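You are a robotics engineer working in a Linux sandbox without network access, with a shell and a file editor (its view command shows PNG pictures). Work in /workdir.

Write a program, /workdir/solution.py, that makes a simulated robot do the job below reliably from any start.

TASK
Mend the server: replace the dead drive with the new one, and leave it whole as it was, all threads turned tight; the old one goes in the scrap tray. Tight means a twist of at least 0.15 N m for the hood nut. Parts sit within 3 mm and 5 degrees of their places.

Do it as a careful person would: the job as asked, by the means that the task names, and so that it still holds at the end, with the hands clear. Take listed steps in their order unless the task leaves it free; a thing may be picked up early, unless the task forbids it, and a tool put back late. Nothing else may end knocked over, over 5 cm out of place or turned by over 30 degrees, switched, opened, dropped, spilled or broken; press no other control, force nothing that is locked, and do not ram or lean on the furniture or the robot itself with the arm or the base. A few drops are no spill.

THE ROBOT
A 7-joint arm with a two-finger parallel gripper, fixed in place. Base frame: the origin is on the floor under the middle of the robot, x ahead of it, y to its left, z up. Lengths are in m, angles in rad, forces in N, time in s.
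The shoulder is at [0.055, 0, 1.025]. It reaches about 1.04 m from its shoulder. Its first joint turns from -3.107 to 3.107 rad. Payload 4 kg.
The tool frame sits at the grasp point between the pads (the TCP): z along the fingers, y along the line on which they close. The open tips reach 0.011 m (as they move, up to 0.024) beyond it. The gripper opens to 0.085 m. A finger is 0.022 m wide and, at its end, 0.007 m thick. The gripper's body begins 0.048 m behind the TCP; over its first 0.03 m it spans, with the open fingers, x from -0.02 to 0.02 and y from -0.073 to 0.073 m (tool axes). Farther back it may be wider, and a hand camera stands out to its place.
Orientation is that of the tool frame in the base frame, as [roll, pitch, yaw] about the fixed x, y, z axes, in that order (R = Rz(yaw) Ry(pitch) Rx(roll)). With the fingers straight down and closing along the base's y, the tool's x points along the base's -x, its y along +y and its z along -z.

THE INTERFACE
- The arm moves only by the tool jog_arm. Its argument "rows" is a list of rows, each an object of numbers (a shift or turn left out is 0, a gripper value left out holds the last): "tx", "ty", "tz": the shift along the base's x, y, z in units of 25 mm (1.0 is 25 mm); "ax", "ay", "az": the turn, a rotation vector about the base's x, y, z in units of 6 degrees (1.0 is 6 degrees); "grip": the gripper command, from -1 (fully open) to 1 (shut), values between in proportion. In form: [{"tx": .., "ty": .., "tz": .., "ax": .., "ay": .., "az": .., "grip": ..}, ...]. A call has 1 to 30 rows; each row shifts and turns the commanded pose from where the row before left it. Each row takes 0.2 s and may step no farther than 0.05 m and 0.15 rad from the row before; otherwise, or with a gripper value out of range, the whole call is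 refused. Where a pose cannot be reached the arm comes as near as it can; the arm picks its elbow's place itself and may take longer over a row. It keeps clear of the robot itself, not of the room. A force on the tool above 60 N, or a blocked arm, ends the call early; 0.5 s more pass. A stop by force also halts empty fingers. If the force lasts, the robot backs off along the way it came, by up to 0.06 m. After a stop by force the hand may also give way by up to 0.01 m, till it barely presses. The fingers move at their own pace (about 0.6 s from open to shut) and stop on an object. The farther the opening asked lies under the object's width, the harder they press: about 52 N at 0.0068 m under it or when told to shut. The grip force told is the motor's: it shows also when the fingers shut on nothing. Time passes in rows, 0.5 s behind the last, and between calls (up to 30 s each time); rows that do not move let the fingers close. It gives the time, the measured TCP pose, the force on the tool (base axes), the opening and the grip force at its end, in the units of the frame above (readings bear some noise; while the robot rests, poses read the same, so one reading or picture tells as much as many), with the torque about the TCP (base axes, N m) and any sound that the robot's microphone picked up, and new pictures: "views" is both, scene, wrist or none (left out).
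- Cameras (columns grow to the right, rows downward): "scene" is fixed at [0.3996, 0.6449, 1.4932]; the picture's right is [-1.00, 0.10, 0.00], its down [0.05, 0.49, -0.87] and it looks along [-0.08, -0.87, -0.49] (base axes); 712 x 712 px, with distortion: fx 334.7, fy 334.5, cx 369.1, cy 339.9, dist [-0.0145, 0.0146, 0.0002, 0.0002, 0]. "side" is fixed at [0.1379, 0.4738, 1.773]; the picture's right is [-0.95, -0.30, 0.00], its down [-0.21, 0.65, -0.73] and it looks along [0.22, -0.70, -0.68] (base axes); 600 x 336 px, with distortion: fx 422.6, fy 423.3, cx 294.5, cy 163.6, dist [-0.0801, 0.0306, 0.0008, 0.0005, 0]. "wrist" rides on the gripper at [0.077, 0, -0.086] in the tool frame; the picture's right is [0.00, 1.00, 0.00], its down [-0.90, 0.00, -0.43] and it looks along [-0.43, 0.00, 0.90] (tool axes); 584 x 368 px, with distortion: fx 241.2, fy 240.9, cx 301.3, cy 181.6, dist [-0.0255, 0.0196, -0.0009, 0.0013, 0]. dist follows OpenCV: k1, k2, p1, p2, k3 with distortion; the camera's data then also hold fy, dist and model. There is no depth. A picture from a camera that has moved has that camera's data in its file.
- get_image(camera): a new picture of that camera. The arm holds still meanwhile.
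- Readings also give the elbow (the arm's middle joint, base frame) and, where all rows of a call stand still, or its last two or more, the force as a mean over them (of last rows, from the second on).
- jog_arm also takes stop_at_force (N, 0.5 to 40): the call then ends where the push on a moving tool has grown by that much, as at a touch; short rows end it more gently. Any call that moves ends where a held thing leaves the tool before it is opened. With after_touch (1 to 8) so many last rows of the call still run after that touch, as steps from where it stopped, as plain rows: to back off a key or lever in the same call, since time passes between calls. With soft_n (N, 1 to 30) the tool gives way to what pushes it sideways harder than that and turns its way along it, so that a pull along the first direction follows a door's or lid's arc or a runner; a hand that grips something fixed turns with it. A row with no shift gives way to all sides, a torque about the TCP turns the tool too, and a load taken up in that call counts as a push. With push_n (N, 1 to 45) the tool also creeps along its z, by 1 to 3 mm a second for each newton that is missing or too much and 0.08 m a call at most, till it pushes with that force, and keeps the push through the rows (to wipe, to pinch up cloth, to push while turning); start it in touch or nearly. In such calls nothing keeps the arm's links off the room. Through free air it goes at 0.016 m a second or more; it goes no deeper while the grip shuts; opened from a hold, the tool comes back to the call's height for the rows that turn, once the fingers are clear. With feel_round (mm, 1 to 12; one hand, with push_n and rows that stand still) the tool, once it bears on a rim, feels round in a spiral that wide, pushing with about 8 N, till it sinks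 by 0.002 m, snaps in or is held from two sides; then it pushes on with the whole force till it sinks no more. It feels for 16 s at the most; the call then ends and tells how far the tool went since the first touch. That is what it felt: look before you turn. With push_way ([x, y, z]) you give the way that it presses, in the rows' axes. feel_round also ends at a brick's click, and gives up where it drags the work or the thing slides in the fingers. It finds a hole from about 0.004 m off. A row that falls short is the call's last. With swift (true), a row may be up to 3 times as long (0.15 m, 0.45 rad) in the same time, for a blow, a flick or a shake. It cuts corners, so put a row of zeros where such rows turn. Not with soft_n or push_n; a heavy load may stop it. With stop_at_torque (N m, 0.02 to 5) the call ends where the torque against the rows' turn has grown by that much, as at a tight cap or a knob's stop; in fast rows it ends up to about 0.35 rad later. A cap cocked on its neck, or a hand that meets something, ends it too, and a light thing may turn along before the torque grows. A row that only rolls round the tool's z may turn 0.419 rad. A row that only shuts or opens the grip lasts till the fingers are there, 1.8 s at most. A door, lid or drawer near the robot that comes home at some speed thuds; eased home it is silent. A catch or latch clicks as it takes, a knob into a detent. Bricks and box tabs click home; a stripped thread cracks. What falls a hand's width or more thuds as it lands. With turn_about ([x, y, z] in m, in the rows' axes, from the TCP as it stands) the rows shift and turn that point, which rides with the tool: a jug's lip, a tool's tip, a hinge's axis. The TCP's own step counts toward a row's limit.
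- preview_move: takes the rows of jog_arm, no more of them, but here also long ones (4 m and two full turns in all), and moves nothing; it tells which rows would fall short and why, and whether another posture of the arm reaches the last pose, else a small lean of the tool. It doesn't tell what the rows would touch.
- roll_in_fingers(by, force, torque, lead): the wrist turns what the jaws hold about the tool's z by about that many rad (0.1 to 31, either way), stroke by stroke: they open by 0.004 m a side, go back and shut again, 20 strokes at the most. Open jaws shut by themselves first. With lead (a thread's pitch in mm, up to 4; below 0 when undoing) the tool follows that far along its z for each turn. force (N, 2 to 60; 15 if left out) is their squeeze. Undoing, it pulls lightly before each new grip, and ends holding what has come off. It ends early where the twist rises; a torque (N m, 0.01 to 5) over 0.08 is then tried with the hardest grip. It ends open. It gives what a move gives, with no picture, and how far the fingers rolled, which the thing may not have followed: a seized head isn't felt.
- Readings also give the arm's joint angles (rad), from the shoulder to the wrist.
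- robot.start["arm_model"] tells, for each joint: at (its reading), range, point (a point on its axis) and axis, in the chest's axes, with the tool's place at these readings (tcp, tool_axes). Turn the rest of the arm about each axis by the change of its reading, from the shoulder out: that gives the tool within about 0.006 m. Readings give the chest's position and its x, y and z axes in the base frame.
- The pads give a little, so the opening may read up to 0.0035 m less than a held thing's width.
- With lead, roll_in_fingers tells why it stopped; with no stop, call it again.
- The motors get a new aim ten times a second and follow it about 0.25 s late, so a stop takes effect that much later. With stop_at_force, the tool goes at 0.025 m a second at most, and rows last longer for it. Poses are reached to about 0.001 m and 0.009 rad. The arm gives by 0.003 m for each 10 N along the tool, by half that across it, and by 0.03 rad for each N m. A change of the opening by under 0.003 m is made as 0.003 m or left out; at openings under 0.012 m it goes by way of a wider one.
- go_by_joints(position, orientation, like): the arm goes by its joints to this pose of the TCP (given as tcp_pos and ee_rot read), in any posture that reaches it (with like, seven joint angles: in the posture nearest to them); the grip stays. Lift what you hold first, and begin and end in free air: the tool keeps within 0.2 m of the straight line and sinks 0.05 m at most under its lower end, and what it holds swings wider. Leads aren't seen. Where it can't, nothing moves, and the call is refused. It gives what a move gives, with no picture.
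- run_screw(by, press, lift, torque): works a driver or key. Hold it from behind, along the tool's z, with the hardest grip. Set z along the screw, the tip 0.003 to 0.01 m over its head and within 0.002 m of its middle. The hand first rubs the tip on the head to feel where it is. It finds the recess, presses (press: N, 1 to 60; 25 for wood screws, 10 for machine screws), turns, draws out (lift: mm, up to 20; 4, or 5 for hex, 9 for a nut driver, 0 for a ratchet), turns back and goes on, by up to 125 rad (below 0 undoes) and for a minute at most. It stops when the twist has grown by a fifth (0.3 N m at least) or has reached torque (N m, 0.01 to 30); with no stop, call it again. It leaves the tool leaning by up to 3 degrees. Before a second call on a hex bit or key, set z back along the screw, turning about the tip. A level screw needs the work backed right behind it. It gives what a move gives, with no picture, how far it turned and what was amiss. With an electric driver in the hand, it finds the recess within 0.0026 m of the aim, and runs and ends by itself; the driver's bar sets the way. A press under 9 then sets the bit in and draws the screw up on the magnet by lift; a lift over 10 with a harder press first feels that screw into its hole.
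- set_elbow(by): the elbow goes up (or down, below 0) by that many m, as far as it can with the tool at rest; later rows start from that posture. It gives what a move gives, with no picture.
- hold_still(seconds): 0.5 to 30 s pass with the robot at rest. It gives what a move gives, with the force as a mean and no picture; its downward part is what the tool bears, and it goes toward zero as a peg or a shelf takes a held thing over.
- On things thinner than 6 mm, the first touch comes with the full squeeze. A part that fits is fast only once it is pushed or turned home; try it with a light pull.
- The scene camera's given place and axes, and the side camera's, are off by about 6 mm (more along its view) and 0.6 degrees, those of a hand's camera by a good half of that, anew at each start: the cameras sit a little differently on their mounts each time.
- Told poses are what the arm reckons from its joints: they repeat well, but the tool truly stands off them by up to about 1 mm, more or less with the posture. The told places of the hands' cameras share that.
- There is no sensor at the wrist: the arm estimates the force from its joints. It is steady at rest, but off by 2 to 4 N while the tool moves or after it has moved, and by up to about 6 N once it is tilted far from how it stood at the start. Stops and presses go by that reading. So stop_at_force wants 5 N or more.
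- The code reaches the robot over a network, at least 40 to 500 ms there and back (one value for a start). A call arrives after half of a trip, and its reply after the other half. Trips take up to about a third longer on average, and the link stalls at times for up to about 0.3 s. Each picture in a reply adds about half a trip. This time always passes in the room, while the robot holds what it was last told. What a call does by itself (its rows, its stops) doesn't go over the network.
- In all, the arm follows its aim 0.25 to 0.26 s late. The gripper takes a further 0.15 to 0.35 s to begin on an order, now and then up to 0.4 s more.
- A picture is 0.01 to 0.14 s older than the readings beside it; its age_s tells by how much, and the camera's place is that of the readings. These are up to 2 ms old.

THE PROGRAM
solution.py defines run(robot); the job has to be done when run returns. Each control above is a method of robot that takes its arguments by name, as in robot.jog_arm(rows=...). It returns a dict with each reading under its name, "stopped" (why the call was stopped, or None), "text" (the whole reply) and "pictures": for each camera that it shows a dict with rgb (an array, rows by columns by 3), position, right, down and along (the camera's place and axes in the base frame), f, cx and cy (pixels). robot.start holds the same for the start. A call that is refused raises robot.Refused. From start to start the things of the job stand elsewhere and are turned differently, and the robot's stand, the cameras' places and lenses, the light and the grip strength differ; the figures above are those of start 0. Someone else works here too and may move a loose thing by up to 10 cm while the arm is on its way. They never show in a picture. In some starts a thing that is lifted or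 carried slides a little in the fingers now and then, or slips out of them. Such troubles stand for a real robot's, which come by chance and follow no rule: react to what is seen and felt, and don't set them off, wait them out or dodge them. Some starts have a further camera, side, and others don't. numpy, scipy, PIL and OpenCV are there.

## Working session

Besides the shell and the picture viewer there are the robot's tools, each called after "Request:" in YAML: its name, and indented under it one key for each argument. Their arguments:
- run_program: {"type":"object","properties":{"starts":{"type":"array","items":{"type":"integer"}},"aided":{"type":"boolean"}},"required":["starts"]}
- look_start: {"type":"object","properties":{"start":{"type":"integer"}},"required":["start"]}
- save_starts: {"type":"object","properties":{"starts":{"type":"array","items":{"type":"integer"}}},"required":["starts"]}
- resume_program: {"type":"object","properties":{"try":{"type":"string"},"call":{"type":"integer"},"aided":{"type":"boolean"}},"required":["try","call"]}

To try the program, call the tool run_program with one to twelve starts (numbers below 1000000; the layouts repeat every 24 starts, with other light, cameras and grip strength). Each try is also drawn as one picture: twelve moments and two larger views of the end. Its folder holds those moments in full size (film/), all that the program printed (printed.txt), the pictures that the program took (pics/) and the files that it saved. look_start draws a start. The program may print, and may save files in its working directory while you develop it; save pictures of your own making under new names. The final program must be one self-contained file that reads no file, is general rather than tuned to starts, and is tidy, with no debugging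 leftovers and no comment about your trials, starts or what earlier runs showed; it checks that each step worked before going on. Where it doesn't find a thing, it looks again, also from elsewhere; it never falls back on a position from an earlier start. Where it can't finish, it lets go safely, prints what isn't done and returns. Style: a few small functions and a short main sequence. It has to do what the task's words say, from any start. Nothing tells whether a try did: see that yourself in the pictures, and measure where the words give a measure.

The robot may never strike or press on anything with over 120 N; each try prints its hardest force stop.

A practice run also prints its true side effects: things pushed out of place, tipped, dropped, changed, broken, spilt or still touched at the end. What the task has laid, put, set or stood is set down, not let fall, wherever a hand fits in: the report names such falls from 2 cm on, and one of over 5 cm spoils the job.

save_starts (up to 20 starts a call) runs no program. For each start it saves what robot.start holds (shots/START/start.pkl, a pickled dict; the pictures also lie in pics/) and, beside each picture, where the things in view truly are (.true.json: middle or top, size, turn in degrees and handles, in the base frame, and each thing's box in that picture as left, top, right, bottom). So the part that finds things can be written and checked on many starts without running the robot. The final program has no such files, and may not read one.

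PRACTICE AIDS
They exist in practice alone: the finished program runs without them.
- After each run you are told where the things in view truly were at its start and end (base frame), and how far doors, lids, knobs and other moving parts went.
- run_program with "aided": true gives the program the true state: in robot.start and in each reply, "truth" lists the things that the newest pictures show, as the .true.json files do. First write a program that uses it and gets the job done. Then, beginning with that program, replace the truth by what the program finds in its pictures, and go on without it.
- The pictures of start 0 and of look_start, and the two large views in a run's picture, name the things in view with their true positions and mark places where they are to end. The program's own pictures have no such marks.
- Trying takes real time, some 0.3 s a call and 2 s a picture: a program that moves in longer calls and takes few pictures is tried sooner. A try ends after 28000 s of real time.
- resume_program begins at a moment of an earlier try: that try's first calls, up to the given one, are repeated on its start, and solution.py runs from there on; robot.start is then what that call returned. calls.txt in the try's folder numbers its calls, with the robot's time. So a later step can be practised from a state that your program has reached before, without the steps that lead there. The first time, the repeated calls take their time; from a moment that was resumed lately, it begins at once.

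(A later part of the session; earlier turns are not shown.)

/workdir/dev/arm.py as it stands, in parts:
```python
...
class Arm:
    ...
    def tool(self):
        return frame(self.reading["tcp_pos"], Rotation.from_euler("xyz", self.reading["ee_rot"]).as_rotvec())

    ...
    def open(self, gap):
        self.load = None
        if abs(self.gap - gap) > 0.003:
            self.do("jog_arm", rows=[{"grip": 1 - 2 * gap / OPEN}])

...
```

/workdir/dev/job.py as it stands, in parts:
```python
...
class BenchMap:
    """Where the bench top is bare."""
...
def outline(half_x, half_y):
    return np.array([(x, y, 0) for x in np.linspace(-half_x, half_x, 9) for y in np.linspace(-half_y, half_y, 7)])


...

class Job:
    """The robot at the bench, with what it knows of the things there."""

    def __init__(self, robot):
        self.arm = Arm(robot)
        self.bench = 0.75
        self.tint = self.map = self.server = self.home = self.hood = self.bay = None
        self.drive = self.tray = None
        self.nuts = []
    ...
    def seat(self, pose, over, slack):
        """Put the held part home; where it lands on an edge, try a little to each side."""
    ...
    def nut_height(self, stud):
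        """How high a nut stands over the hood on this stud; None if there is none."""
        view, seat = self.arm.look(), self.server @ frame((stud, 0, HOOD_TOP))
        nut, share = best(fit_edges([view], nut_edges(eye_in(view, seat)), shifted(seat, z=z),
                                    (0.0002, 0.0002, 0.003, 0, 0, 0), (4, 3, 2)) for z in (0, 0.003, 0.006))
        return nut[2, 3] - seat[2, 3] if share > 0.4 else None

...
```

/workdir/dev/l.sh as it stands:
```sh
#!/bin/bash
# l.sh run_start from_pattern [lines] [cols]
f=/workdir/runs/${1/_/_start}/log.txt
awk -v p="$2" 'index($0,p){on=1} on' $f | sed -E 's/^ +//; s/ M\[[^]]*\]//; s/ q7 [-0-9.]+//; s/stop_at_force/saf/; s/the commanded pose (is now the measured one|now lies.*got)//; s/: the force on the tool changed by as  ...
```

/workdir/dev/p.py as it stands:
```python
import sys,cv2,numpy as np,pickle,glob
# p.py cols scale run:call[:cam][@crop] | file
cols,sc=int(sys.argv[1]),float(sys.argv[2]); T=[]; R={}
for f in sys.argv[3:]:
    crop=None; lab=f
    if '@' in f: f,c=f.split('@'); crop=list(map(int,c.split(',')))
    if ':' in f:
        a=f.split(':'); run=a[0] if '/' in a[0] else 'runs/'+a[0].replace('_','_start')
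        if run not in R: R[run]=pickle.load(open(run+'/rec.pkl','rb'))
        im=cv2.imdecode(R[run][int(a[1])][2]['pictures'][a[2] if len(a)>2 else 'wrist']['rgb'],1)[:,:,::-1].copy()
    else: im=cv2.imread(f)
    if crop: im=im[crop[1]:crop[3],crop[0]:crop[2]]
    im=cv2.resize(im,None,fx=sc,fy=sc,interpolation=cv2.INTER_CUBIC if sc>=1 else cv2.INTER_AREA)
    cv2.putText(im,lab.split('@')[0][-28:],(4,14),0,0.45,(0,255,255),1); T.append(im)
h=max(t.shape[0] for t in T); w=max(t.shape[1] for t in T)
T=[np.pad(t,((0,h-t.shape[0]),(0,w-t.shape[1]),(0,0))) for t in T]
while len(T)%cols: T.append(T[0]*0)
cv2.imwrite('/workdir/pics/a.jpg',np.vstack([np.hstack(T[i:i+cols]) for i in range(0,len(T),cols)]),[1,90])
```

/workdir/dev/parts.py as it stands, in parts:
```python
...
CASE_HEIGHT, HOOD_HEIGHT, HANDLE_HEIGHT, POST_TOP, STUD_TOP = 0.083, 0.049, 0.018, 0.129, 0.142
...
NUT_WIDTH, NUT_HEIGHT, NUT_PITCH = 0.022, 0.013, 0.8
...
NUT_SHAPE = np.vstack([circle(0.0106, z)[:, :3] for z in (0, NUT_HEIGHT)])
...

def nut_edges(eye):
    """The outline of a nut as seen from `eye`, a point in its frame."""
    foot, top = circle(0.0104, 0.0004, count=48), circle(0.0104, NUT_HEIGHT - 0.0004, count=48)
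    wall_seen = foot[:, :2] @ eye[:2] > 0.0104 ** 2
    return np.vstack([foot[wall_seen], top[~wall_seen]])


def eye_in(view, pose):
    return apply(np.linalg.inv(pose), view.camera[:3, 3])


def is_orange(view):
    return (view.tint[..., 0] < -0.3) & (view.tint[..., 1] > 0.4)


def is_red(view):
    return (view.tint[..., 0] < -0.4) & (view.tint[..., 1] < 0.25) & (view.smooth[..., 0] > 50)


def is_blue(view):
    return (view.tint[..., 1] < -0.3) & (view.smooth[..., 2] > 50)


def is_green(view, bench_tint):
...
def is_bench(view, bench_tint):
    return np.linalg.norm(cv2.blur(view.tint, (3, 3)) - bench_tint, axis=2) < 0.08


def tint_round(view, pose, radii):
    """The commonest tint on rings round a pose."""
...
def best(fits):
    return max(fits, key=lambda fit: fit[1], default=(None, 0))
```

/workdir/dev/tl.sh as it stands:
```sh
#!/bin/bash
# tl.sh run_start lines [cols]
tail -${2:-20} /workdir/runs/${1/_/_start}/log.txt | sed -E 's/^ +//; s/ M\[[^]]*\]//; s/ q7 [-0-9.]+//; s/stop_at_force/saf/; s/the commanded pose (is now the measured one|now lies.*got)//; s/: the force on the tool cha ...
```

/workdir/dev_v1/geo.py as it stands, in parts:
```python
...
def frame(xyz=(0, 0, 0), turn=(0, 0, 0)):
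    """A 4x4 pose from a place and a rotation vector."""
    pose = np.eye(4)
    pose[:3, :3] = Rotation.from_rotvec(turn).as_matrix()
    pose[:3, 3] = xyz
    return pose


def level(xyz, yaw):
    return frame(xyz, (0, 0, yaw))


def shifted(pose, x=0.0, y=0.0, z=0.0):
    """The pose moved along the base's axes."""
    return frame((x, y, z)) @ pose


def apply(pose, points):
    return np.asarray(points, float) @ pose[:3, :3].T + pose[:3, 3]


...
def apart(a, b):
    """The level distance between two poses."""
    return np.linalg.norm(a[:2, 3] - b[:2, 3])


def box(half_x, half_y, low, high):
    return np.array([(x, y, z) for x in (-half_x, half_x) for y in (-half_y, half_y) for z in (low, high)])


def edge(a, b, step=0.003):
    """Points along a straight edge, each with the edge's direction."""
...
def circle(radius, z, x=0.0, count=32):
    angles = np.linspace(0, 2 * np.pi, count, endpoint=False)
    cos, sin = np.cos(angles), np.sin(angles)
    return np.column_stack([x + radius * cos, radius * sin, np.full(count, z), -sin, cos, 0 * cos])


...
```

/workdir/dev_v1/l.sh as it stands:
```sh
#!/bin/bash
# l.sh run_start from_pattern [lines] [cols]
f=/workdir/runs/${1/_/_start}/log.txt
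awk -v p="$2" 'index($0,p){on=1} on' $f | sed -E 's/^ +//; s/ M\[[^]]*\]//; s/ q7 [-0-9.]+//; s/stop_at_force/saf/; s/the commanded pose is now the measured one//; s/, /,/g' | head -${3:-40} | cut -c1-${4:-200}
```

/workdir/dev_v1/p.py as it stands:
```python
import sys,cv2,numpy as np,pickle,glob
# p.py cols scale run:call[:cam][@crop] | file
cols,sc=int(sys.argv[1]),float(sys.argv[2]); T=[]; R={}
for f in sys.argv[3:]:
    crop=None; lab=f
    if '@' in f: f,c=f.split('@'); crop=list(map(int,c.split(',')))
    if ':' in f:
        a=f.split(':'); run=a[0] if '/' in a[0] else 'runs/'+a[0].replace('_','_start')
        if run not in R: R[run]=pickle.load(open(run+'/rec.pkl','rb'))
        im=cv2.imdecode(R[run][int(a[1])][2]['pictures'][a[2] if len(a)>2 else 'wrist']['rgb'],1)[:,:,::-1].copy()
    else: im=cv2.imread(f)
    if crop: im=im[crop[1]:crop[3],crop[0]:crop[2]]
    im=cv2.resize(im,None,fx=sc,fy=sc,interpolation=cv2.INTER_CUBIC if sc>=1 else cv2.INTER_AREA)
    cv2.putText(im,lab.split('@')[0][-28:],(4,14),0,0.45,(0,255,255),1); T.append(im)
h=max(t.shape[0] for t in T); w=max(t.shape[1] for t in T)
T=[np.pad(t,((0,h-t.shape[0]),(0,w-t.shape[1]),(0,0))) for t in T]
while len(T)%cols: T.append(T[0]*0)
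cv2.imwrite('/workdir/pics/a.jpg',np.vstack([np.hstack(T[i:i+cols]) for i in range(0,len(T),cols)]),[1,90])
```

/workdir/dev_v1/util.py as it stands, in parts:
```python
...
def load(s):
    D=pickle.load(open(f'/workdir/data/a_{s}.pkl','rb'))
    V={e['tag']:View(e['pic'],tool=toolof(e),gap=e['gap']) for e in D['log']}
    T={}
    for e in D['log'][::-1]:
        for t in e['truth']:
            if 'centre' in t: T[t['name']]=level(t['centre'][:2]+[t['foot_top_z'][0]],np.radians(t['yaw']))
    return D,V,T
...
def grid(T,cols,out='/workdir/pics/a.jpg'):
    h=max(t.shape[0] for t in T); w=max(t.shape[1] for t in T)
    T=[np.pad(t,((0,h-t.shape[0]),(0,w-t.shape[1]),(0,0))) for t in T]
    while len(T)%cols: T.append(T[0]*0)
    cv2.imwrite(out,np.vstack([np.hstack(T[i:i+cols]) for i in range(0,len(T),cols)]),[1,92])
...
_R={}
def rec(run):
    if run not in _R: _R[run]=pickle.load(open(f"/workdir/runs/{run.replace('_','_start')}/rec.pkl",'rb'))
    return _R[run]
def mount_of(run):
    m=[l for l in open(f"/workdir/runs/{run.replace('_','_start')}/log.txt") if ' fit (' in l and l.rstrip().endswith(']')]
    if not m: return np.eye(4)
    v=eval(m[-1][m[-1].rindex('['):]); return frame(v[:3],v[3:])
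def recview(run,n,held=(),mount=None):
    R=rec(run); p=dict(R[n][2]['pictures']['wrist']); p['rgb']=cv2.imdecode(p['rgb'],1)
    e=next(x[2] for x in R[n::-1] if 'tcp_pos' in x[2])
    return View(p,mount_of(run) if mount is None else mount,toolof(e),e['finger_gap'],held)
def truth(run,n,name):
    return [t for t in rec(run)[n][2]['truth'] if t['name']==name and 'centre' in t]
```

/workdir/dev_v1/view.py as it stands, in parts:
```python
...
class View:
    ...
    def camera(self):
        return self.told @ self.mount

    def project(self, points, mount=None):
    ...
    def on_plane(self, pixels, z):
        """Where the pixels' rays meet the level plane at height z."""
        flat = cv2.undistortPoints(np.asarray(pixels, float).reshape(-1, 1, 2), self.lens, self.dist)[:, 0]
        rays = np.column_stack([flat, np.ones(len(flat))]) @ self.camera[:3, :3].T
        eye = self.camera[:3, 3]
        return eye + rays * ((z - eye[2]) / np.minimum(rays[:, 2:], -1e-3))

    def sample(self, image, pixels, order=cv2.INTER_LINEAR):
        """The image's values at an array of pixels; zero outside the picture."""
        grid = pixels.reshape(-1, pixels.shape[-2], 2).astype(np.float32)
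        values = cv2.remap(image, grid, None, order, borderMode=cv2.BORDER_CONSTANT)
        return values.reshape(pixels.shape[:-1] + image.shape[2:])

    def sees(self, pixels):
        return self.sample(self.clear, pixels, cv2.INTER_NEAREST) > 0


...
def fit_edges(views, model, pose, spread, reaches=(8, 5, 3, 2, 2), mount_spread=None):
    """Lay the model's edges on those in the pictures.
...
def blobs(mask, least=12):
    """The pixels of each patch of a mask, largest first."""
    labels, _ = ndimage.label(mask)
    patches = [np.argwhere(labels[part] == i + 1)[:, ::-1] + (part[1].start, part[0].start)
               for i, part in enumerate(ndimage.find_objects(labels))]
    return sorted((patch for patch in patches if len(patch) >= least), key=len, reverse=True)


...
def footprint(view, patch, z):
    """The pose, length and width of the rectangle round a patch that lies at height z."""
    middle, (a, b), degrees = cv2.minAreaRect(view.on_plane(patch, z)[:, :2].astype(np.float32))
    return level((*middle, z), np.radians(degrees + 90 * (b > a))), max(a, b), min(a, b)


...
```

```bash
cd /workdir && dev/tl.sh 020_28 400 | grep -A3 "> nut_height" | tail -4; for s in 27 32 35 33; do echo == $s; dev/tl.sh 020_$s 40 | grep -v "jog_arm\|TRUTH" | tail -14 | tr '\n' ' '; echo; done; rm -f pics/a.jpg; python3 dev/p.py 2 1.3 020_26:395 020_26:390 020_29:602 020_28:422
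```

```text
> nut_height -0.0640
#422 get_image camera=wrist 
best (<0.2624,-0.6048,0.8735 y-167.9 t0.000>,0.4583)
< nut_height 0.0010
== 27
best (<0.2707,-0.4813,0.7403 y0.0 t0.000>,0.5000) #601 get_image camera=wrist  best (None,0) #604 get_image camera=wrist  #607 get_image camera=wrist  best (<0.2708,-0.4813,0.7403 y0.0 t0.000>,0.5000) #610 get_image camera=wrist  best (None,0) #613 get_image camera=wrist  #616 get_image camera=wrist  best (<0.2709,-0.4814,0.7403 y0.0 t0.000>,0.5000) ! find the loose nut is not to be seen ! fetch_nut the loose nut is not to be seen ! put_nut_on the loose nut is not to be seen 
== 32
#528 get_image camera=wrist  #531 get_image camera=wrist  best (<0.2933,-0.4323,0.7401 y0.0 t0.000>,0.5417) #534 get_image camera=wrist  best (None,0) #537 get_image camera=wrist  #540 get_image camera=wrist  #543 get_image camera=wrist  best (<0.2932,-0.4326,0.7401 y0.0 t0.000>,0.5833) #546 get_image camera=wrist  best (<0.2931,-0.4322,0.7401 y0.0 t0.000>,0.5417) ! find the loose nut is not to be seen ! fetch_nut the loose nut is not to be seen ! put_nut_on the loose nut is not to be seen 
== 35
best (<0.0492,-0.5905,0.8750 y177.9 t0.000>,0.1250) > fetch_nut > find loose nut _ 0.0220 <0.1853,-0.4406,0.7403 y15.8 t0.000> #551 get_image camera=wrist  #554 get_image camera=wrist  best (<0.1882,-0.4380,0.7403 y0.0 t0.000>,0.5833) #557 get_image camera=wrist  #560 get_image camera=wrist  best (<0.1884,-0.4381,0.7403 y0.0 t0.000>,0.5833) #563 get_image camera=wrist  #566 get_image camera=wrist  ! find the loose nut is not to be seen ! fetch_nut the loose nut is not to be seen ! put_nut_on the loose nut is not to be seen 
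== 33
> map_bench #289 get_image camera=wrist  #292 get_image camera=wrist  #295 get_image camera=wrist  > take_new_drive > find new drive _ 0.0900 None 0.8000 #298 get_image camera=wrist  #301 get_image camera=wrist  #304 get_image camera=wrist  #307 get_image camera=wrist  best (None,0) ! find the new drive is not to be seen ! take_new_drive the new drive is not to be seen ! fit_new_drive the new drive is not to be seen 
```

View /workdir/pics/a.jpg

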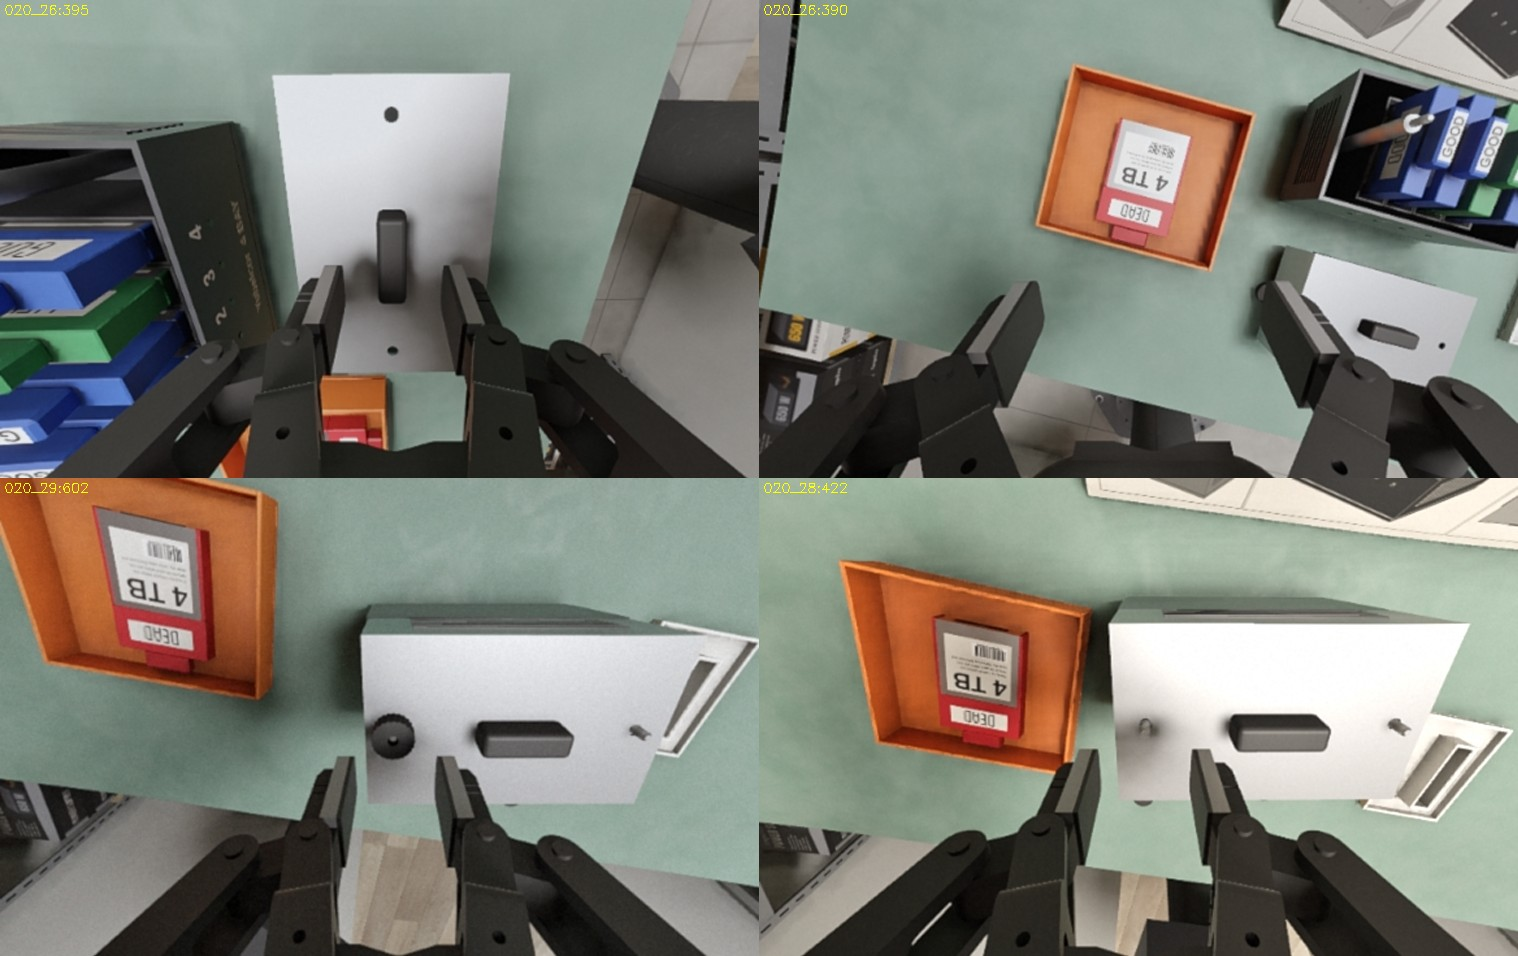

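```bash
cd /workdir && dev/tl.sh 020_31 16 220; ls runs/020_start31/film | tail -3; rm -f pics/a.jpg; python3 dev/p.py 3 0.9 020_33:298 020_33:304 020_33:307 020_27:616 020_32:546 020_35:560
```

```text
#238 t782 jog_arm x1  p[0.3511,-0.5627,0.8973] F[2.0,-1.0,-1.5] gap 0.0405 gf 0.0 
#239 t783 jog_arm grip=1.00  p[0.3511,-0.5628,0.8971] F[1.8,-0.5,-0.9] gap 0.014 gf 45.2 
#240 t784 hold_still seconds=0.5 p[0.3511,-0.5628,0.8971] F[1.8,-0.2,-1.0] gap 0.014 gf 46.1 
< take <0.3506,-0.5626,0.8233 y-123.6 t0.000>
< take_hood <0.3506,-0.5626,0.8233 y-123.6 t0.000>
> lift 0.0690 12
#241 t790 jog_arm x23 saf=12 p[0.3508,-0.5626,0.9665] F[0.7,-0.5,-4.7] gap 0.014 gf 46.1 
TRUTH server hood [0.351,-0.563,0.926] y-124.0 t0
> park <0.3505,-0.5628,0.7403 y-123.7 t0.000> (0.0800,0.0500) 0.0400 0.0400
> free_spot <0.3505,-0.5628,0.7403 y-123.7 t0.000> (0.0800,0.0500) 0.0400
< free_spot <0.2350,-0.4950,0.7403 y-123.7 t0.000>
TRUTH server hood [0.351,-0.563,0.925] y-124.0 t0
#243 t792 jog_arm x10  p[0.2367,-0.4963,0.974] F[2.3,-0.9,-0.8] gap 0.0 gf 32.6 heard: thud | stopped in row 10: the held thing left the tool; 
TRUTH server hood [0.245,-0.511,0.774] y-137.0 t0; hood nut1 [0.336,-0.425,0.747] y-144.0 t177
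! park the part slipped out of the fingers
! take_hood_off the part slipped out of the fingers
09_453s.png
10_688s.png
11_792s.png
```

View /workdir/pics/a.jpg

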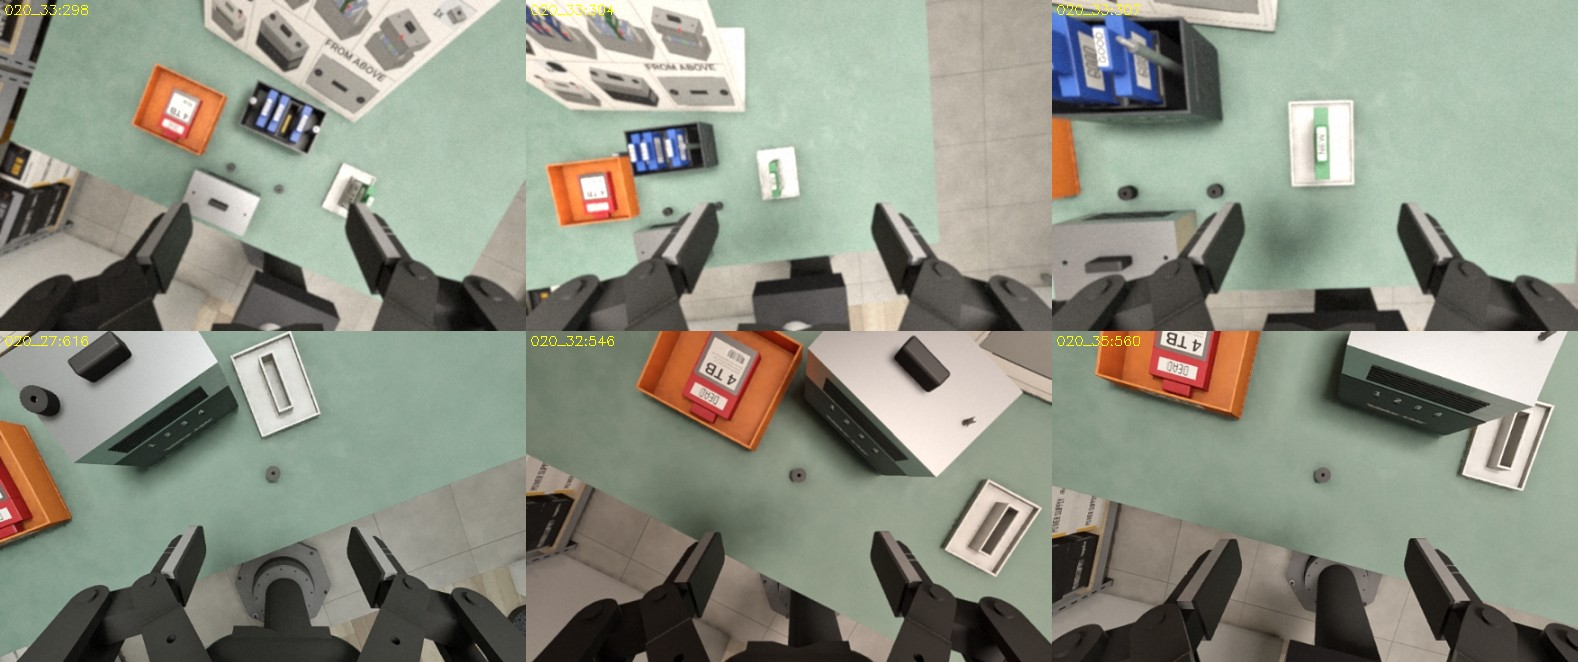

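```bash
cd /workdir && cat >> dev/util.py <<'EOF'
def tint_of(run):
    R=rec(run); n=[i for i,x in enumerate(R) if x[0]=='get_image'][2]; v=recview(run,n)
    t=next(t for x in R for t in x[2].get('truth',[]) if t['name']=='server case' and 'centre' in t)
    return tint_round(v,frame((*t['centre'][:2],0.74)),(0.15,0.2,0.25,0.3))
def shots(runs,free=True,skip=14):
    for run in runs:
        R=rec(run); M=mount_of(run); k=0; state={}
        for n,(name,_,r) in enumerate(R):
            if 'tcp_pos' in r: e=r
            if name!='get_image': continue
            k+=1
            if k<=skip or (free and e['grip_force']>10): continue
            yield run,n,recview(run,n,mount=M),[t for t in r['truth'] if 'centre' in t]
        _R.pop(run)
def runs_of(*ids): return [d.split('/')[-1].replace('_start','_') for i in ids for d in sorted(glob.glob(f'/workdir/runs/{i}_start*')) if glob.glob(d+'/rec.pkl')]
EOF
cat > dev/t22.py <<'EOF'
exec(open('/workdir/dev/util.py').read())
from multiprocessing import Pool
def dark_patches(view, z, width, shares=(0.55,0.7,0.85)):
    size = int(width * view.lens[0, 0] / (view.camera[2, 3] - z)) | 1
    grey = view.smooth.mean(axis=2)
    around = cv2.morphologyEx(grey, cv2.MORPH_CLOSE, cv2.getStructuringElement(cv2.MORPH_ELLIPSE, (size, size)))
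    return [patch for share in shares for patch in blobs((grey < share * around) & (view.clear > 0))]
def spot_nuts(view,z):
    for patch in dark_patches(view, z, 0.04):
        middle, length, width = footprint(view, patch, z + NUT_HEIGHT / 2)
        if 0.016 < width and length < 0.045:
            guess = frame((*middle[:2, 3], z))
            pose,share=fit_edges([view], nut_edges(eye_in(view, guess)), guess, (0.002, 0.002, 0, 0, 0, 0),(2,2,1.5))
            drawn=cv2.fillConvexPoly(np.zeros_like(view.clear), np.int32(view.outline(apply(pose,NUT_SHAPE)) * 16), 1, shift=4)
            inside=drawn[patch[:,1],patch[:,0]].sum()
            yield pose,share,inside/(drawn.sum()+len(patch)-inside)
def one(run):
    out=[]; tint=tint_of(run)
    for run,n,v,T in shots([run]):
        for z in (0.7403,0.8723):
            if v.camera[2,3]-z<0.08: continue
            N=[np.array(t['centre']) for t in T if t['name']=='hood nut' and abs(t['centre'][2]-z-0.0065)<0.002]
            F=list(spot_nuts(v,z))
            for c in N:
                px=v.project(apply(frame(c-(0,0,0.0065)),NUT_SHAPE))
                if not v.sees(px[None]).all(): continue
                f=[x for x in F if np.linalg.norm(x[0][:2,3]-c[:2])<0.008]
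                b=max(f,key=lambda x:x[1]*x[2]) if f else None
                out.append((1,z,run,n,np.linalg.norm(v.camera[:3,3]-c),b[1] if b else 0,b[2] if b else 0,np.linalg.norm(b[0][:2,3]-c[:2]) if b else 0))
            A=[v.on_plane(v.project(np.array([t['centre']])),z+0.0065)[0] for t in T if t['name']=='hood nut']
            for x in F:
                if all(np.linalg.norm(x[0][:2,3]-c[:2])>0.015 for c in A):
                    px=v.project(circle(0.022,z)[:,:3]+(*x[0][:2,3],0)); vis=v.sees(px)
                    if z<0.8 and v.sample(is_bench(v,tint).astype(np.float32),px)[vis].sum()>0.3*vis.sum():
                        out.append((0,z,run,n,np.linalg.norm(v.camera[:3,3]-x[0][:3,3]),x[1],x[2],0))
    return out
O=sum(Pool(8).map(one,runs_of('020')),[])
pickle.dump(O,open('/tmp/o.pkl','wb'))
for z in (0.7403,0.8723):
  for lo,hi in ((0,0.2),(0.2,0.36),(0.36,0.8)):
    for pos in (1,0):
        A=np.array([o[5:] for o in O if o[0]==pos and o[1]==z and lo<o[4]<hi])
        if len(A):
            q=[0,2,10,50] if pos else [50,90,98,100]
            print(z,lo,pos,len(A),'share',np.percentile(A[:,0],q).round(2),'iou',np.percentile(A[:,1],q).round(2),'prod',np.percentile(A[:,0]*A[:,1],q).round(2),'err',np.percentile(A[:,2],[50,98]).round(4))
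EOF
nproc; time python3 dev/t22.py
```

```text
2
0.7403 0 1 12 share [0.  0.  0.  0.4] iou [0.   0.   0.   0.73] prod [0.   0.   0.   0.29] err [0.0007 0.0036]
0.7403 0 0 3 share [0.08 0.15 0.16 0.17] iou [0.5  0.56 0.57 0.58] prod [0.05 0.08 0.08 0.08] err [0. 0.]
0.7403 0.2 1 300 share [0.   0.   0.   0.83] iou [0.   0.   0.   0.83] prod [0.   0.   0.   0.69] err [0.0007 0.0046]
0.7403 0.2 0 60 share [0.25 0.46 0.61 0.69] iou [0.47 0.68 0.79 0.81] prod [0.12 0.25 0.32 0.39] err [0. 0.]
0.7403 0.36 1 271 share [0.   0.   0.   0.79] iou [0.   0.   0.   0.84] prod [0.   0.   0.   0.67] err [0.0007 0.0048]
0.7403 0.36 0 546 share [0.25 0.5  0.65 0.77] iou [0.49 0.61 0.68 0.8 ] prod [0.12 0.26 0.35 0.44] err [0. 0.]
0.8723 0 1 107 share [0.   0.   0.28 0.96] iou [0.   0.   0.62 0.87] prod [0.   0.   0.19 0.84] err [0.0009 0.0058]
0.8723 0.2 1 42 share [0.   0.   0.02 0.58] iou [0.   0.   0.06 0.86] prod [0.   0.   0.01 0.47] err [0.0008 0.0057]
0.8723 0.36 1 144 share [0.29 0.5  0.54 0.96] iou [0.6  0.72 0.8  0.9 ] prod [0.21 0.38 0.46 0.81] err [0.0011 0.0031]
real	0m50.739s
user	1m39.177s
sys	0m0.917s
```

```bash
cd /workdir && cat > dev/t23.py <<'EOF'
exec(open('/workdir/dev/util.py').read())
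O=pickle.load(open('/tmp/o.pkl','rb'))
B=[o for o in O if o[0]==1 and o[5]*o[6]<0.45 and o[4]<0.36]
print(len(B)); rng=np.random.default_rng(0); B=sorted([B[i] for i in rng.permutation(len(B))[:60]],key=lambda o:o[2]); T=[]
for o in B:
    v=recview(o[2],o[3]); N=[t for t in truth(o[2],o[3],'hood nut') if abs(t['centre'][2]-o[1]-0.0065)<0.002]
    t=min(N,key=lambda t:abs(np.linalg.norm(v.camera[:3,3]-t['centre'])-o[4])); p=v.project(np.array([t['centre']]))[0]
    im=cv2.resize(cv2.getRectSubPix(v.rgb.astype(np.uint8)[:,:,::-1].copy(),(60,60),tuple(map(float,p))),None,fx=2,fy=2)
    cv2.putText(im,f"{o[2][4:]}:{o[3]} {o[5]:.1f} {o[6]:.1f}",(1,10),0,0.36,(0,255,255)); T.append(im)
grid(T,12)
EOF
rm -f pics/a.jpg; python3 dev/t23.py
```

```text
157
```

View /workdir/pics/a.jpg

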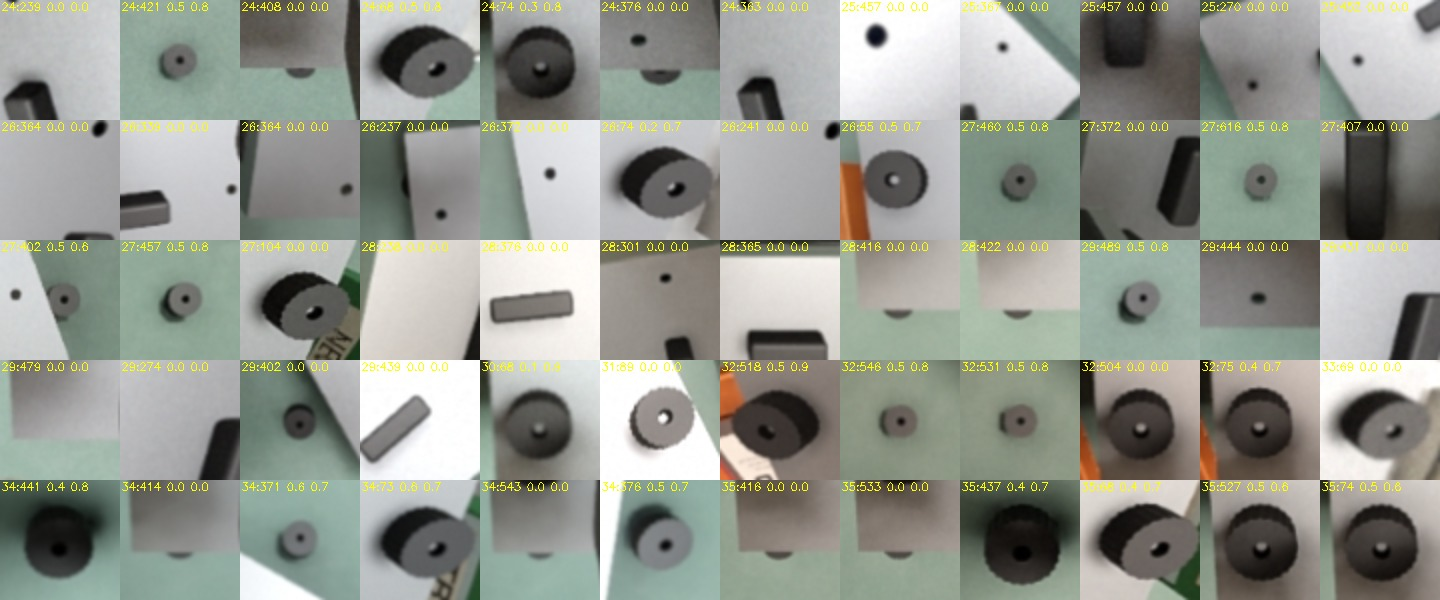

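```bash
cd /workdir && python3 - <<'EOF'
s=open('dev/t22.py').read()
a=s.index('def spot_nuts'); b=s.index('def one')
s=s[:a]+'''def nut_edges(eye):
    foot, top = circle(0.0106, 0.0004, count=48), circle(0.0106, NUT_HEIGHT - 0.0004, count=48)
    wall_seen = foot[:, :2] @ eye[:2] > 0.0106 ** 2
    return np.vstack([foot[wall_seen], top[~wall_seen], circle(0.0028,NUT_HEIGHT,count=12)])
def spot_nuts(view,z):
    done=[]
    for patch in dark_patches(view, z, 0.04):
        middle, length, width = footprint(view, patch, z + NUT_HEIGHT / 2)
        if 0.014 < width and length < 0.045 and all(apart(middle,d)>0.003 for d in done):
            done.append(middle)
            guess = frame((*middle[:2, 3], z)); model=nut_edges(eye_in(view, guess))
            pose,share=best(fit_edges([view], model, shifted(guess,x,y), (0.002, 0.002, 0, 0, 0, 0),(3,2,2)) for x in (-0.004,0,0.004) for y in (-0.004,0,0.004))
            drawn=cv2.fillConvexPoly(np.zeros_like(view.clear), np.int32(view.outline(apply(pose,NUT_SHAPE)) * 16), 1, shift=4)
            inside=drawn[patch[:,1],patch[:,0]].sum()
            yield pose,share,inside/(drawn.sum()+len(patch)-inside)
def hidden(v,c,T):
    for t in T:
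        if t['name'] in('server hood','server case'):
            P=level((*t['centre'][:2],t['foot_top_z'][0]),np.radians(t['yaw']))
            h=HOOD_HEIGHT if t['name']=='server hood' else 0.127
            hull=v.outline(apply(P,box(0.082,0.052,0,h)))
            if any(cv2.pointPolygonTest(hull,tuple(map(float,p)),False)>0 for p in v.project(apply(frame(c-(0,0,0.0065)),NUT_SHAPE))): return True
'''+s[b:]
s=s.replace("if not v.sees(px[None]).all(): continue","if not v.sees(px[None]).all() or (z<0.8 and hidden(v,c,T)): continue").replace('Pool(8)','Pool(2)').replace("x[1]*x[2]) if f","x[1]) if f")
open('dev/t22.py','w').write(s)
EOF
time python3 dev/t22.py; sed -i 's/o\[5\]\*o\[6\]<0.45/o[5]<0.75/' dev/t23.py; rm -f pics/a.jpg; python3 dev/t23.py
```

```text
0.7403 0 1 8 share [0.   0.1  0.51 0.87] iou [0.   0.09 0.45 0.71] prod [0.   0.07 0.36 0.6 ] err [0.0008 0.0014]
0.7403 0 0 5 share [0.25 0.44 0.53 0.56] iou [0.38 0.55 0.59 0.6 ] prod [0.1  0.19 0.21 0.21] err [0. 0.]
0.7403 0.2 1 209 share [0.   0.6  0.79 0.97] iou [0.   0.22 0.47 0.76] prod [0.   0.21 0.44 0.7 ] err [0.0008 0.0018]
0.7403 0.2 0 91 share [0.37 0.56 0.6  0.6 ] iou [0.39 0.56 0.68 0.77] prod [0.15 0.25 0.28 0.4 ] err [0. 0.]
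0.7403 0.36 1 193 share [0.   0.59 0.77 0.93] iou [0.   0.31 0.47 0.64] prod [0.   0.24 0.38 0.59] err [0.0009 0.003 ]
0.7403 0.36 0 676 share [0.43 0.63 0.73 0.92] iou [0.41 0.58 0.66 0.77] prod [0.17 0.29 0.4  0.54] err [0. 0.]
0.8723 0 1 107 share [0.   0.   0.6  0.83] iou [0.   0.   0.63 0.84] prod [0.   0.   0.4  0.66] err [0.0006 0.0034]
0.8723 0.2 1 42 share [0.  0.  0.5 0.6] iou [0.   0.   0.61 0.83] prod [0.   0.   0.32 0.52] err [0.0007 0.0022]
0.8723 0.36 1 144 share [0.53 0.57 0.63 0.83] iou [0.42 0.44 0.51 0.63] prod [0.24 0.27 0.36 0.51] err [0.0012 0.0033]
91
real	1m49.844s
user	3m26.492s
sys	0m0.734s
```

View /workdir/pics/a.jpg

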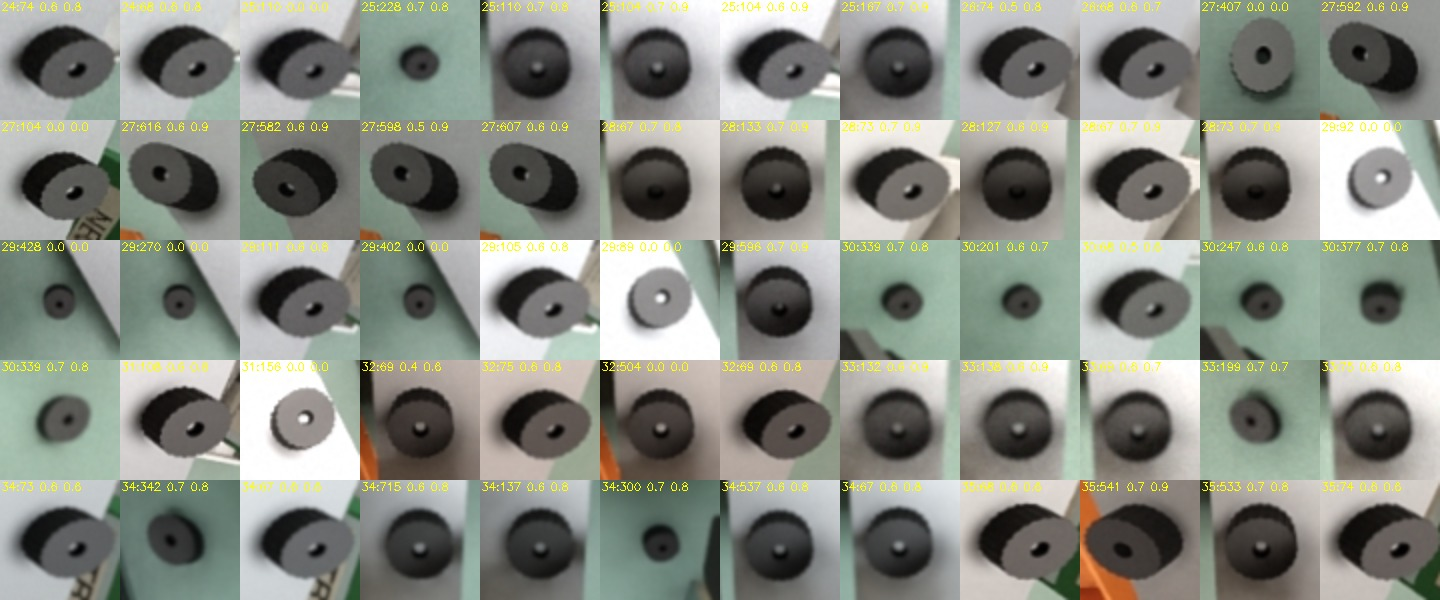

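```bash
cd /workdir && cat > dev/t24.py <<'EOF'
exec(open('/workdir/dev/util.py').read())
from multiprocessing import Pool
def nut_edges(eye):
    foot, top = circle(0.0106, 0.0004, count=48), circle(0.0106, NUT_HEIGHT - 0.0004, count=48)
    wall_seen = foot[:, :2] @ eye[:2] > 0.0106 ** 2
    return np.vstack([foot[wall_seen], top[~wall_seen]])
def one(run):
    out=[]
    for run,n,v,T in shots([run]):
        C=[t for t in T if t['name']=='server hood' and abs(t['foot_top_z'][0]-0.823)<0.002]
        if not C or abs(v.tool[2,3]-0.933)>0.003: continue
        L=open(f"runs/{run.replace('_','_start')}/log.txt").read()
        m=re.findall(r'< over_stud <([-0-9.]+),([-0-9.]+),([-0-9.]+) y([-0-9.]+).*\n.*nut_height.*\n *#%d '%n,L)
        if not m: continue
        x,y,z,yaw=map(float,m[0]); seat=level((x,y,z-0.0255),np.radians(yaw-90))
        N=[t['centre'] for t in T if t['name']=='hood nut' and np.linalg.norm(np.array(t['centre'][:2])-seat[:2,3])<0.01 and t['centre'][2]>0.85]
        grey=v.smooth.mean(axis=2)
        g=lambda P: v.sample(grey,v.project(apply(seat,P))[None])[0]
        inside=np.median(g(circle(0.008,NUT_HEIGHT/2)[:,:3])); 
        around=np.median(g(np.vstack([edge((-0.01,y,0),(0.01,y,0))[:,:3] for y in (-0.027,0.017)])))
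        nut,share=best(fit_edges([v],nut_edges(eye_in(v,seat)),shifted(seat,z=z),(0.001,0.0003,0.003,0,0,0),(4,3,2)) for z in (0,0.003,0.006,0.009))
        out.append((run,n,bool(N),round(float(inside/around),2),round(share,2),round((nut[2,3]-seat[2,3])*1000,1)))
    return out
O=sum(Pool(2).map(one,runs_of('020','017')),[])
for p in (True,False):
    A=np.array([o[3:] for o in O if o[2]==p]); print(p,len(A),np.percentile(A,[0,10,50,90,100],axis=0).T)
EOF
python3 dev/t24.py
python3 - <<'EOF'
s=open('/workdir/dev/t22.py').read()
a=s.index('def spot_nuts'); b=s.index('def hidden')
s=s[:a]+'''from scipy.signal import fftconvolve
def rings(view, z, radius, count=6):
    middle = view.on_plane([view.lens[:2, 2]], z)[0]
    x, y = np.mgrid[-0.4:0.4:0.0015, -0.4:0.4:0.0015]
    points = middle + np.dstack([x, y, 0 * x])
    pixels = view.project(points)
    along_x, along_y = np.gradient(np.log(view.sample(view.smooth, pixels) + 8), axis=(0, 1))
    slopes = ((along_x + 1j * along_y) ** 2).sum(axis=2) * view.sees(pixels)
    spokes = np.add.outer(np.arange(-10, 11), 1j * np.arange(-10, 11))
    ring = np.exp(-(np.abs(spokes) - radius / 0.0015) ** 2 - 2j * np.angle(spokes))
    score = fftconvolve(slopes / (np.abs(slopes) + 0.002), ring / np.abs(ring).sum(), "same").real
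    peaks = (score == ndimage.maximum_filter(score, 9)) & (score > 0.25)
    o=np.argsort(-score[peaks])[:count]
    return zip(points[peaks][o],score[peaks][o])
def spot_nuts(view,z):
    for top,score in rings(view,z+NUT_HEIGHT,0.0106):
        guess=frame((*top[:2],z))
        pose,share=fit_edges([view], nut_edges(eye_in(view, guess)), guess, (0.002, 0.002, 0, 0, 0, 0),(2,2,2))
        yield pose,share,score
'''+s[b:]
open('/workdir/dev/t22.py','w').write(s)
EOF
time python3 dev/t22.py
```

```text
True 49 [[ 0.22   0.256  0.31   0.4    0.44 ]
 [ 0.5    0.5    0.54   0.84   1.   ]
 [-1.8   -0.1    0.5    1.52  11.7  ]]
False 15 [[ 0.63   0.672  0.88   1.012  1.09 ]
 [ 0.08   0.14   0.29   0.404  0.42 ]
 [-0.7   -0.12   6.9   10.76  11.3  ]]
0.7403 0 1 8 share [0.7  0.71 0.75 0.83] iou [0.66 0.66 0.67 0.71] prod [0.52 0.52 0.53 0.58] err [0.0008 0.0014]
0.7403 0 0 9 share [0.13 0.23 0.24 0.24] iou [0.35 0.39 0.4  0.41] prod [0.05 0.08 0.09 0.09] err [0. 0.]
0.7403 0.2 1 209 share [0.   0.2  0.53 0.9 ] iou [0.   0.66 0.7  0.78] prod [0.   0.15 0.38 0.69] err [0.0008 0.0054]
0.7403 0.2 0 91 share [0.47 0.63 0.67 0.7 ] iou [0.51 0.7  0.75 0.76] prod [0.24 0.42 0.49 0.5 ] err [0. 0.]
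0.7403 0.36 1 193 share [0.   0.   0.   0.87] iou [0.   0.   0.   0.84] prod [0.   0.   0.   0.67] err [0.0009 0.0077]
0.7403 0.36 0 199 share [0.33 0.53 0.61 0.7 ] iou [0.49 0.57 0.63 0.72] prod [0.16 0.25 0.32 0.45] err [0. 0.]
0.8723 0 1 107 share [0.1  0.23 0.43 0.77] iou [0.61 0.7  0.72 0.77] prod [0.07 0.17 0.32 0.59] err [0.0006 0.003 ]
0.8723 0.2 1 42 share [0.4  0.45 0.53 0.6 ] iou [0.53 0.54 0.58 0.75] prod [0.3  0.3  0.33 0.44] err [0.0005 0.0019]
0.8723 0.36 1 144 share [0.   0.   0.   0.57] iou [0.   0.   0.   0.77] prod [0.   0.   0.   0.45] err [0.0011 0.0079]
real	0m52.396s
user	1m27.147s
sys	0m9.058s
```

```bash
cd /workdir && python3 - <<'EOF'
s=open('/workdir/dev/t22.py').read()
s=s.replace("count=6","count=25").replace("score > 0.25","score > 0.5")
s=s.replace("pose,share=fit_edges([view], nut_edges(eye_in(view, guess)), guess, (0.002, 0.002, 0, 0, 0, 0),(2,2,2))","model=nut_edges(eye_in(view, guess)); pose,share=best(fit_edges([view], model, shifted(guess,x,y), (0.002, 0.002, 0, 0, 0, 0),(3,2,2)) for x in (-0.004,0,0.004) for y in (-0.004,0,0.004))")
s=s.replace("        guess=frame((*top[:2],z))\n","""        guess=frame((*top[:2],z))
        px=view.project(circle(0.022,z)[:,:3]+(*top[:2],0)); vis=view.sees(px)
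        if z<0.8 and view.sample(view.bench,px)[vis].sum()<=0.3*vis.sum(): continue
""").replace("for z in (0.7403,0.8723):\n            if v.camera","v.bench=is_bench(v,tint).astype(np.float32)\n        for z in (0.7403,):\n            if v.camera")
open('/workdir/dev/t22.py','w').write(s)
EOF
time python3 dev/t22.py; python3 - <<'EOF'
import pickle
O=pickle.load(open('/tmp/o.pkl','rb'))
print([(o[2],o[3],round(o[4],2),round(o[5],2),round(o[6],2)) for o in O if o[0]==0 and o[5]>0.7][:20])
print([(o[2],o[3],round(o[4],2),round(o[5],2),round(o[6],2)) for o in O if o[0]==1 and o[5]<0.7][:20])
EOF
```

```text
0.7403 0 1 8 share [0.73 0.74 0.78 0.85] iou [0.66 0.66 0.67 0.71] prod [0.53 0.53 0.55 0.6 ] err [0.0008 0.0014]
0.7403 0.2 1 209 share [0.6  0.63 0.83 0.97] iou [0.63 0.67 0.7  0.78] prod [0.45 0.5  0.59 0.73] err [0.0007 0.0017]
0.7403 0.2 0 60 share [0.57 0.67 0.67 0.7 ] iou [0.64 0.72 0.75 0.76] prod [0.37 0.46 0.5  0.5 ] err [0. 0.]
0.7403 0.36 1 193 share [0.   0.55 0.73 0.93] iou [0.   0.5  0.61 0.84] prod [0.   0.35 0.48 0.76] err [0.0009 0.0026]
0.7403 0.36 0 96 share [0.47 0.63 0.73 0.77] iou [0.53 0.59 0.63 0.72] prod [0.25 0.34 0.41 0.53] err [0. 0.]
[('020_26', 390, np.float64(0.51), np.float64(0.73), np.float64(0.65)), ('020_27', 326, np.float64(0.56), np.float64(0.73), np.float64(0.72)), ('020_31', 61, np.float64(0.66), np.float64(0.73), np.float64(0.54)), ('020_33', 128, np.float64(0.55), np.float64(0.73), np.float64(0.5)), ('020_33', 304, np.float64(0.55), np.float64(0.77), np.float64(0.53))]
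[('020_24', 187, np.float64(0.57), np.float64(0.67), np.float64(0.6)), ('020_25', 228, np.float64(0.34), np.float64(0.6), np.float64(0.79)), ('020_29', 224, np.float64(0.67), np.float64(0.43), np.float64(0.64)), ('020_29', 318, np.float64(0.61), np.float64(0.67), np.float64(0.54)), ('020_30', 201, np.float64(0.34), np.float64(0.63), np.float64(0.83)), ('020_30', 247, np.float64(0.32), np.float64(0.6), np.float64(0.76)), ('020_30', 339, np.float64(0.33), np.float64(0.6), np.float64(0.79)), ('020_32', 296, np.float64(0.44), np.float64(0.63), np.float64(0.78)), ('020_33', 128, np.float64(0.66), np.float64(0.57), np.float64(0.86)), ('020_33', 195, np.float64(0.66), 0, 0), ('020_33', 199, np.float64(0.31), np.float64(0.67), np.float64(0.74)), ('020_33', 247, np.float64(0.29), np.float64(0.6), np.float64(0.75)), ('020_33', 292, np.float64(0.56), 0, 0), ('020_33', 295, np.float64(0.65), np.float64(0.57), np.float64(0.85)), ('020_33', 301, np.float64(0.56), 0, 0), ('020_33', 307, np.float64(0.43), np.float64(0.6), np.float64(0.73)), ('020_34', 127, np.float64(0.64), np.float64(0.67), np.float64(0.87)), ('020_34', 193, np.float64(0.64), np.float64(0.6), np.float64(0.85)), ('020_34', 296, np.float64(0.4), np.float64(0.6), np.float64(0.74)), ('020_34', 300, np.float64(0.39), np.float64(0.63), np.float64(0.75))]
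real	0m29.043s
user	0m48.582s
sys	0m5.358s
```

```bash
cd /workdir && dev/l.sh 020_26 "> take_hood_off" 60 | grep -v "jog_arm\|TRUTH" | head -22 | tr '\n' ' '; cat > dev/t25.py <<'EOF'
exec(open('/workdir/dev/util.py').read())
src=open('/workdir/dev/job.py').read(); exec(src[:src.index('class Job')])
T=[]
for run in ('020_26','020_27'):
    L=open(f"runs/{run.replace('_','_start')}/log.txt").read(); L=L[L.index('> take_hood_off'):]; L=L[L.index('> map_bench'):L.index('> take_hood <')]
    V=[recview(run,int(n)) for n in re.findall(r'#(\d+) get_image',L)]; tint=tint_of(run)
    for v in V[:2]:
        im=v.rgb[:,:,::-1].astype(np.uint8).copy(); im[~is_bench(v,tint),2]=255; T.append(im)
    m=BenchMap(V,0.7403,tint); im=np.dstack([m.bare,m.bare,ndimage.median_filter(m.bare,3)]).astype(np.uint8)*255
    T.append(cv2.resize(im[200:350,40:190].copy(),None,fx=2.45,fy=2.45,interpolation=0))
grid(T,3)
EOF
rm -f pics/a.jpg; python3 dev/t25.py
```

```text
> take_hood_off > find_server > find server _ 0.1300 <0.4597,-0.4845,0.7405 y-135.2 t0.000> #182 get_image camera=wrist  < find <0.4595,-0.4845,0.8235 y44.7 t0.000> > map_bench #185 get_image camera=wrist  #188 get_image camera=wrist  #191 get_image camera=wrist  > take_hood <0.4595,-0.4845,0.8235 y-135.3 t0.000> > take <0.4595,-0.4845,0.8235 y-135.3 t0.000> [(172,6)] <0.0000,0.0000,0.0745 y0.0 t0.000> 0.0350 [(8,3)] 0.0140 > line_up <0.4595,-0.4845,0.8235 y-135.3 t0.000> [(172,6)] <0.0000,0.0000,0.0745 y0.0 t0.000> 0.0350 #195 get_image camera=wrist  fit (<0.4597,-0.4846,0.8235 y-135.4 t0.000>,0.9833)  < line_up <0.4597,-0.4846,0.8235 y-135.4 t0.000> #208 t692 hold_still seconds=0.5 p[0.4596,-0.4841,0.8983] F[1.4,-0.9,0.0] gap 0.0141 gf 48.0  < take <0.4597,-0.4846,0.8235 y-135.4 t0.000> < take_hood <0.4597,-0.4846,0.8235 y-135.4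 t0.000> > lift 0.0690 12 > park <0.4595,-0.4845,0.7405 y-135.3 t0.000> (0.0800,0.0500) 0.0400 0.0400 > free_spot <0.4595,-0.4845,0.7405 y-135.3 t0.000> (0.0800,0.0500) 0.0400 < free_spot <0.3450,-0.4000,0.7405 y-135.3 t0.000> 
```

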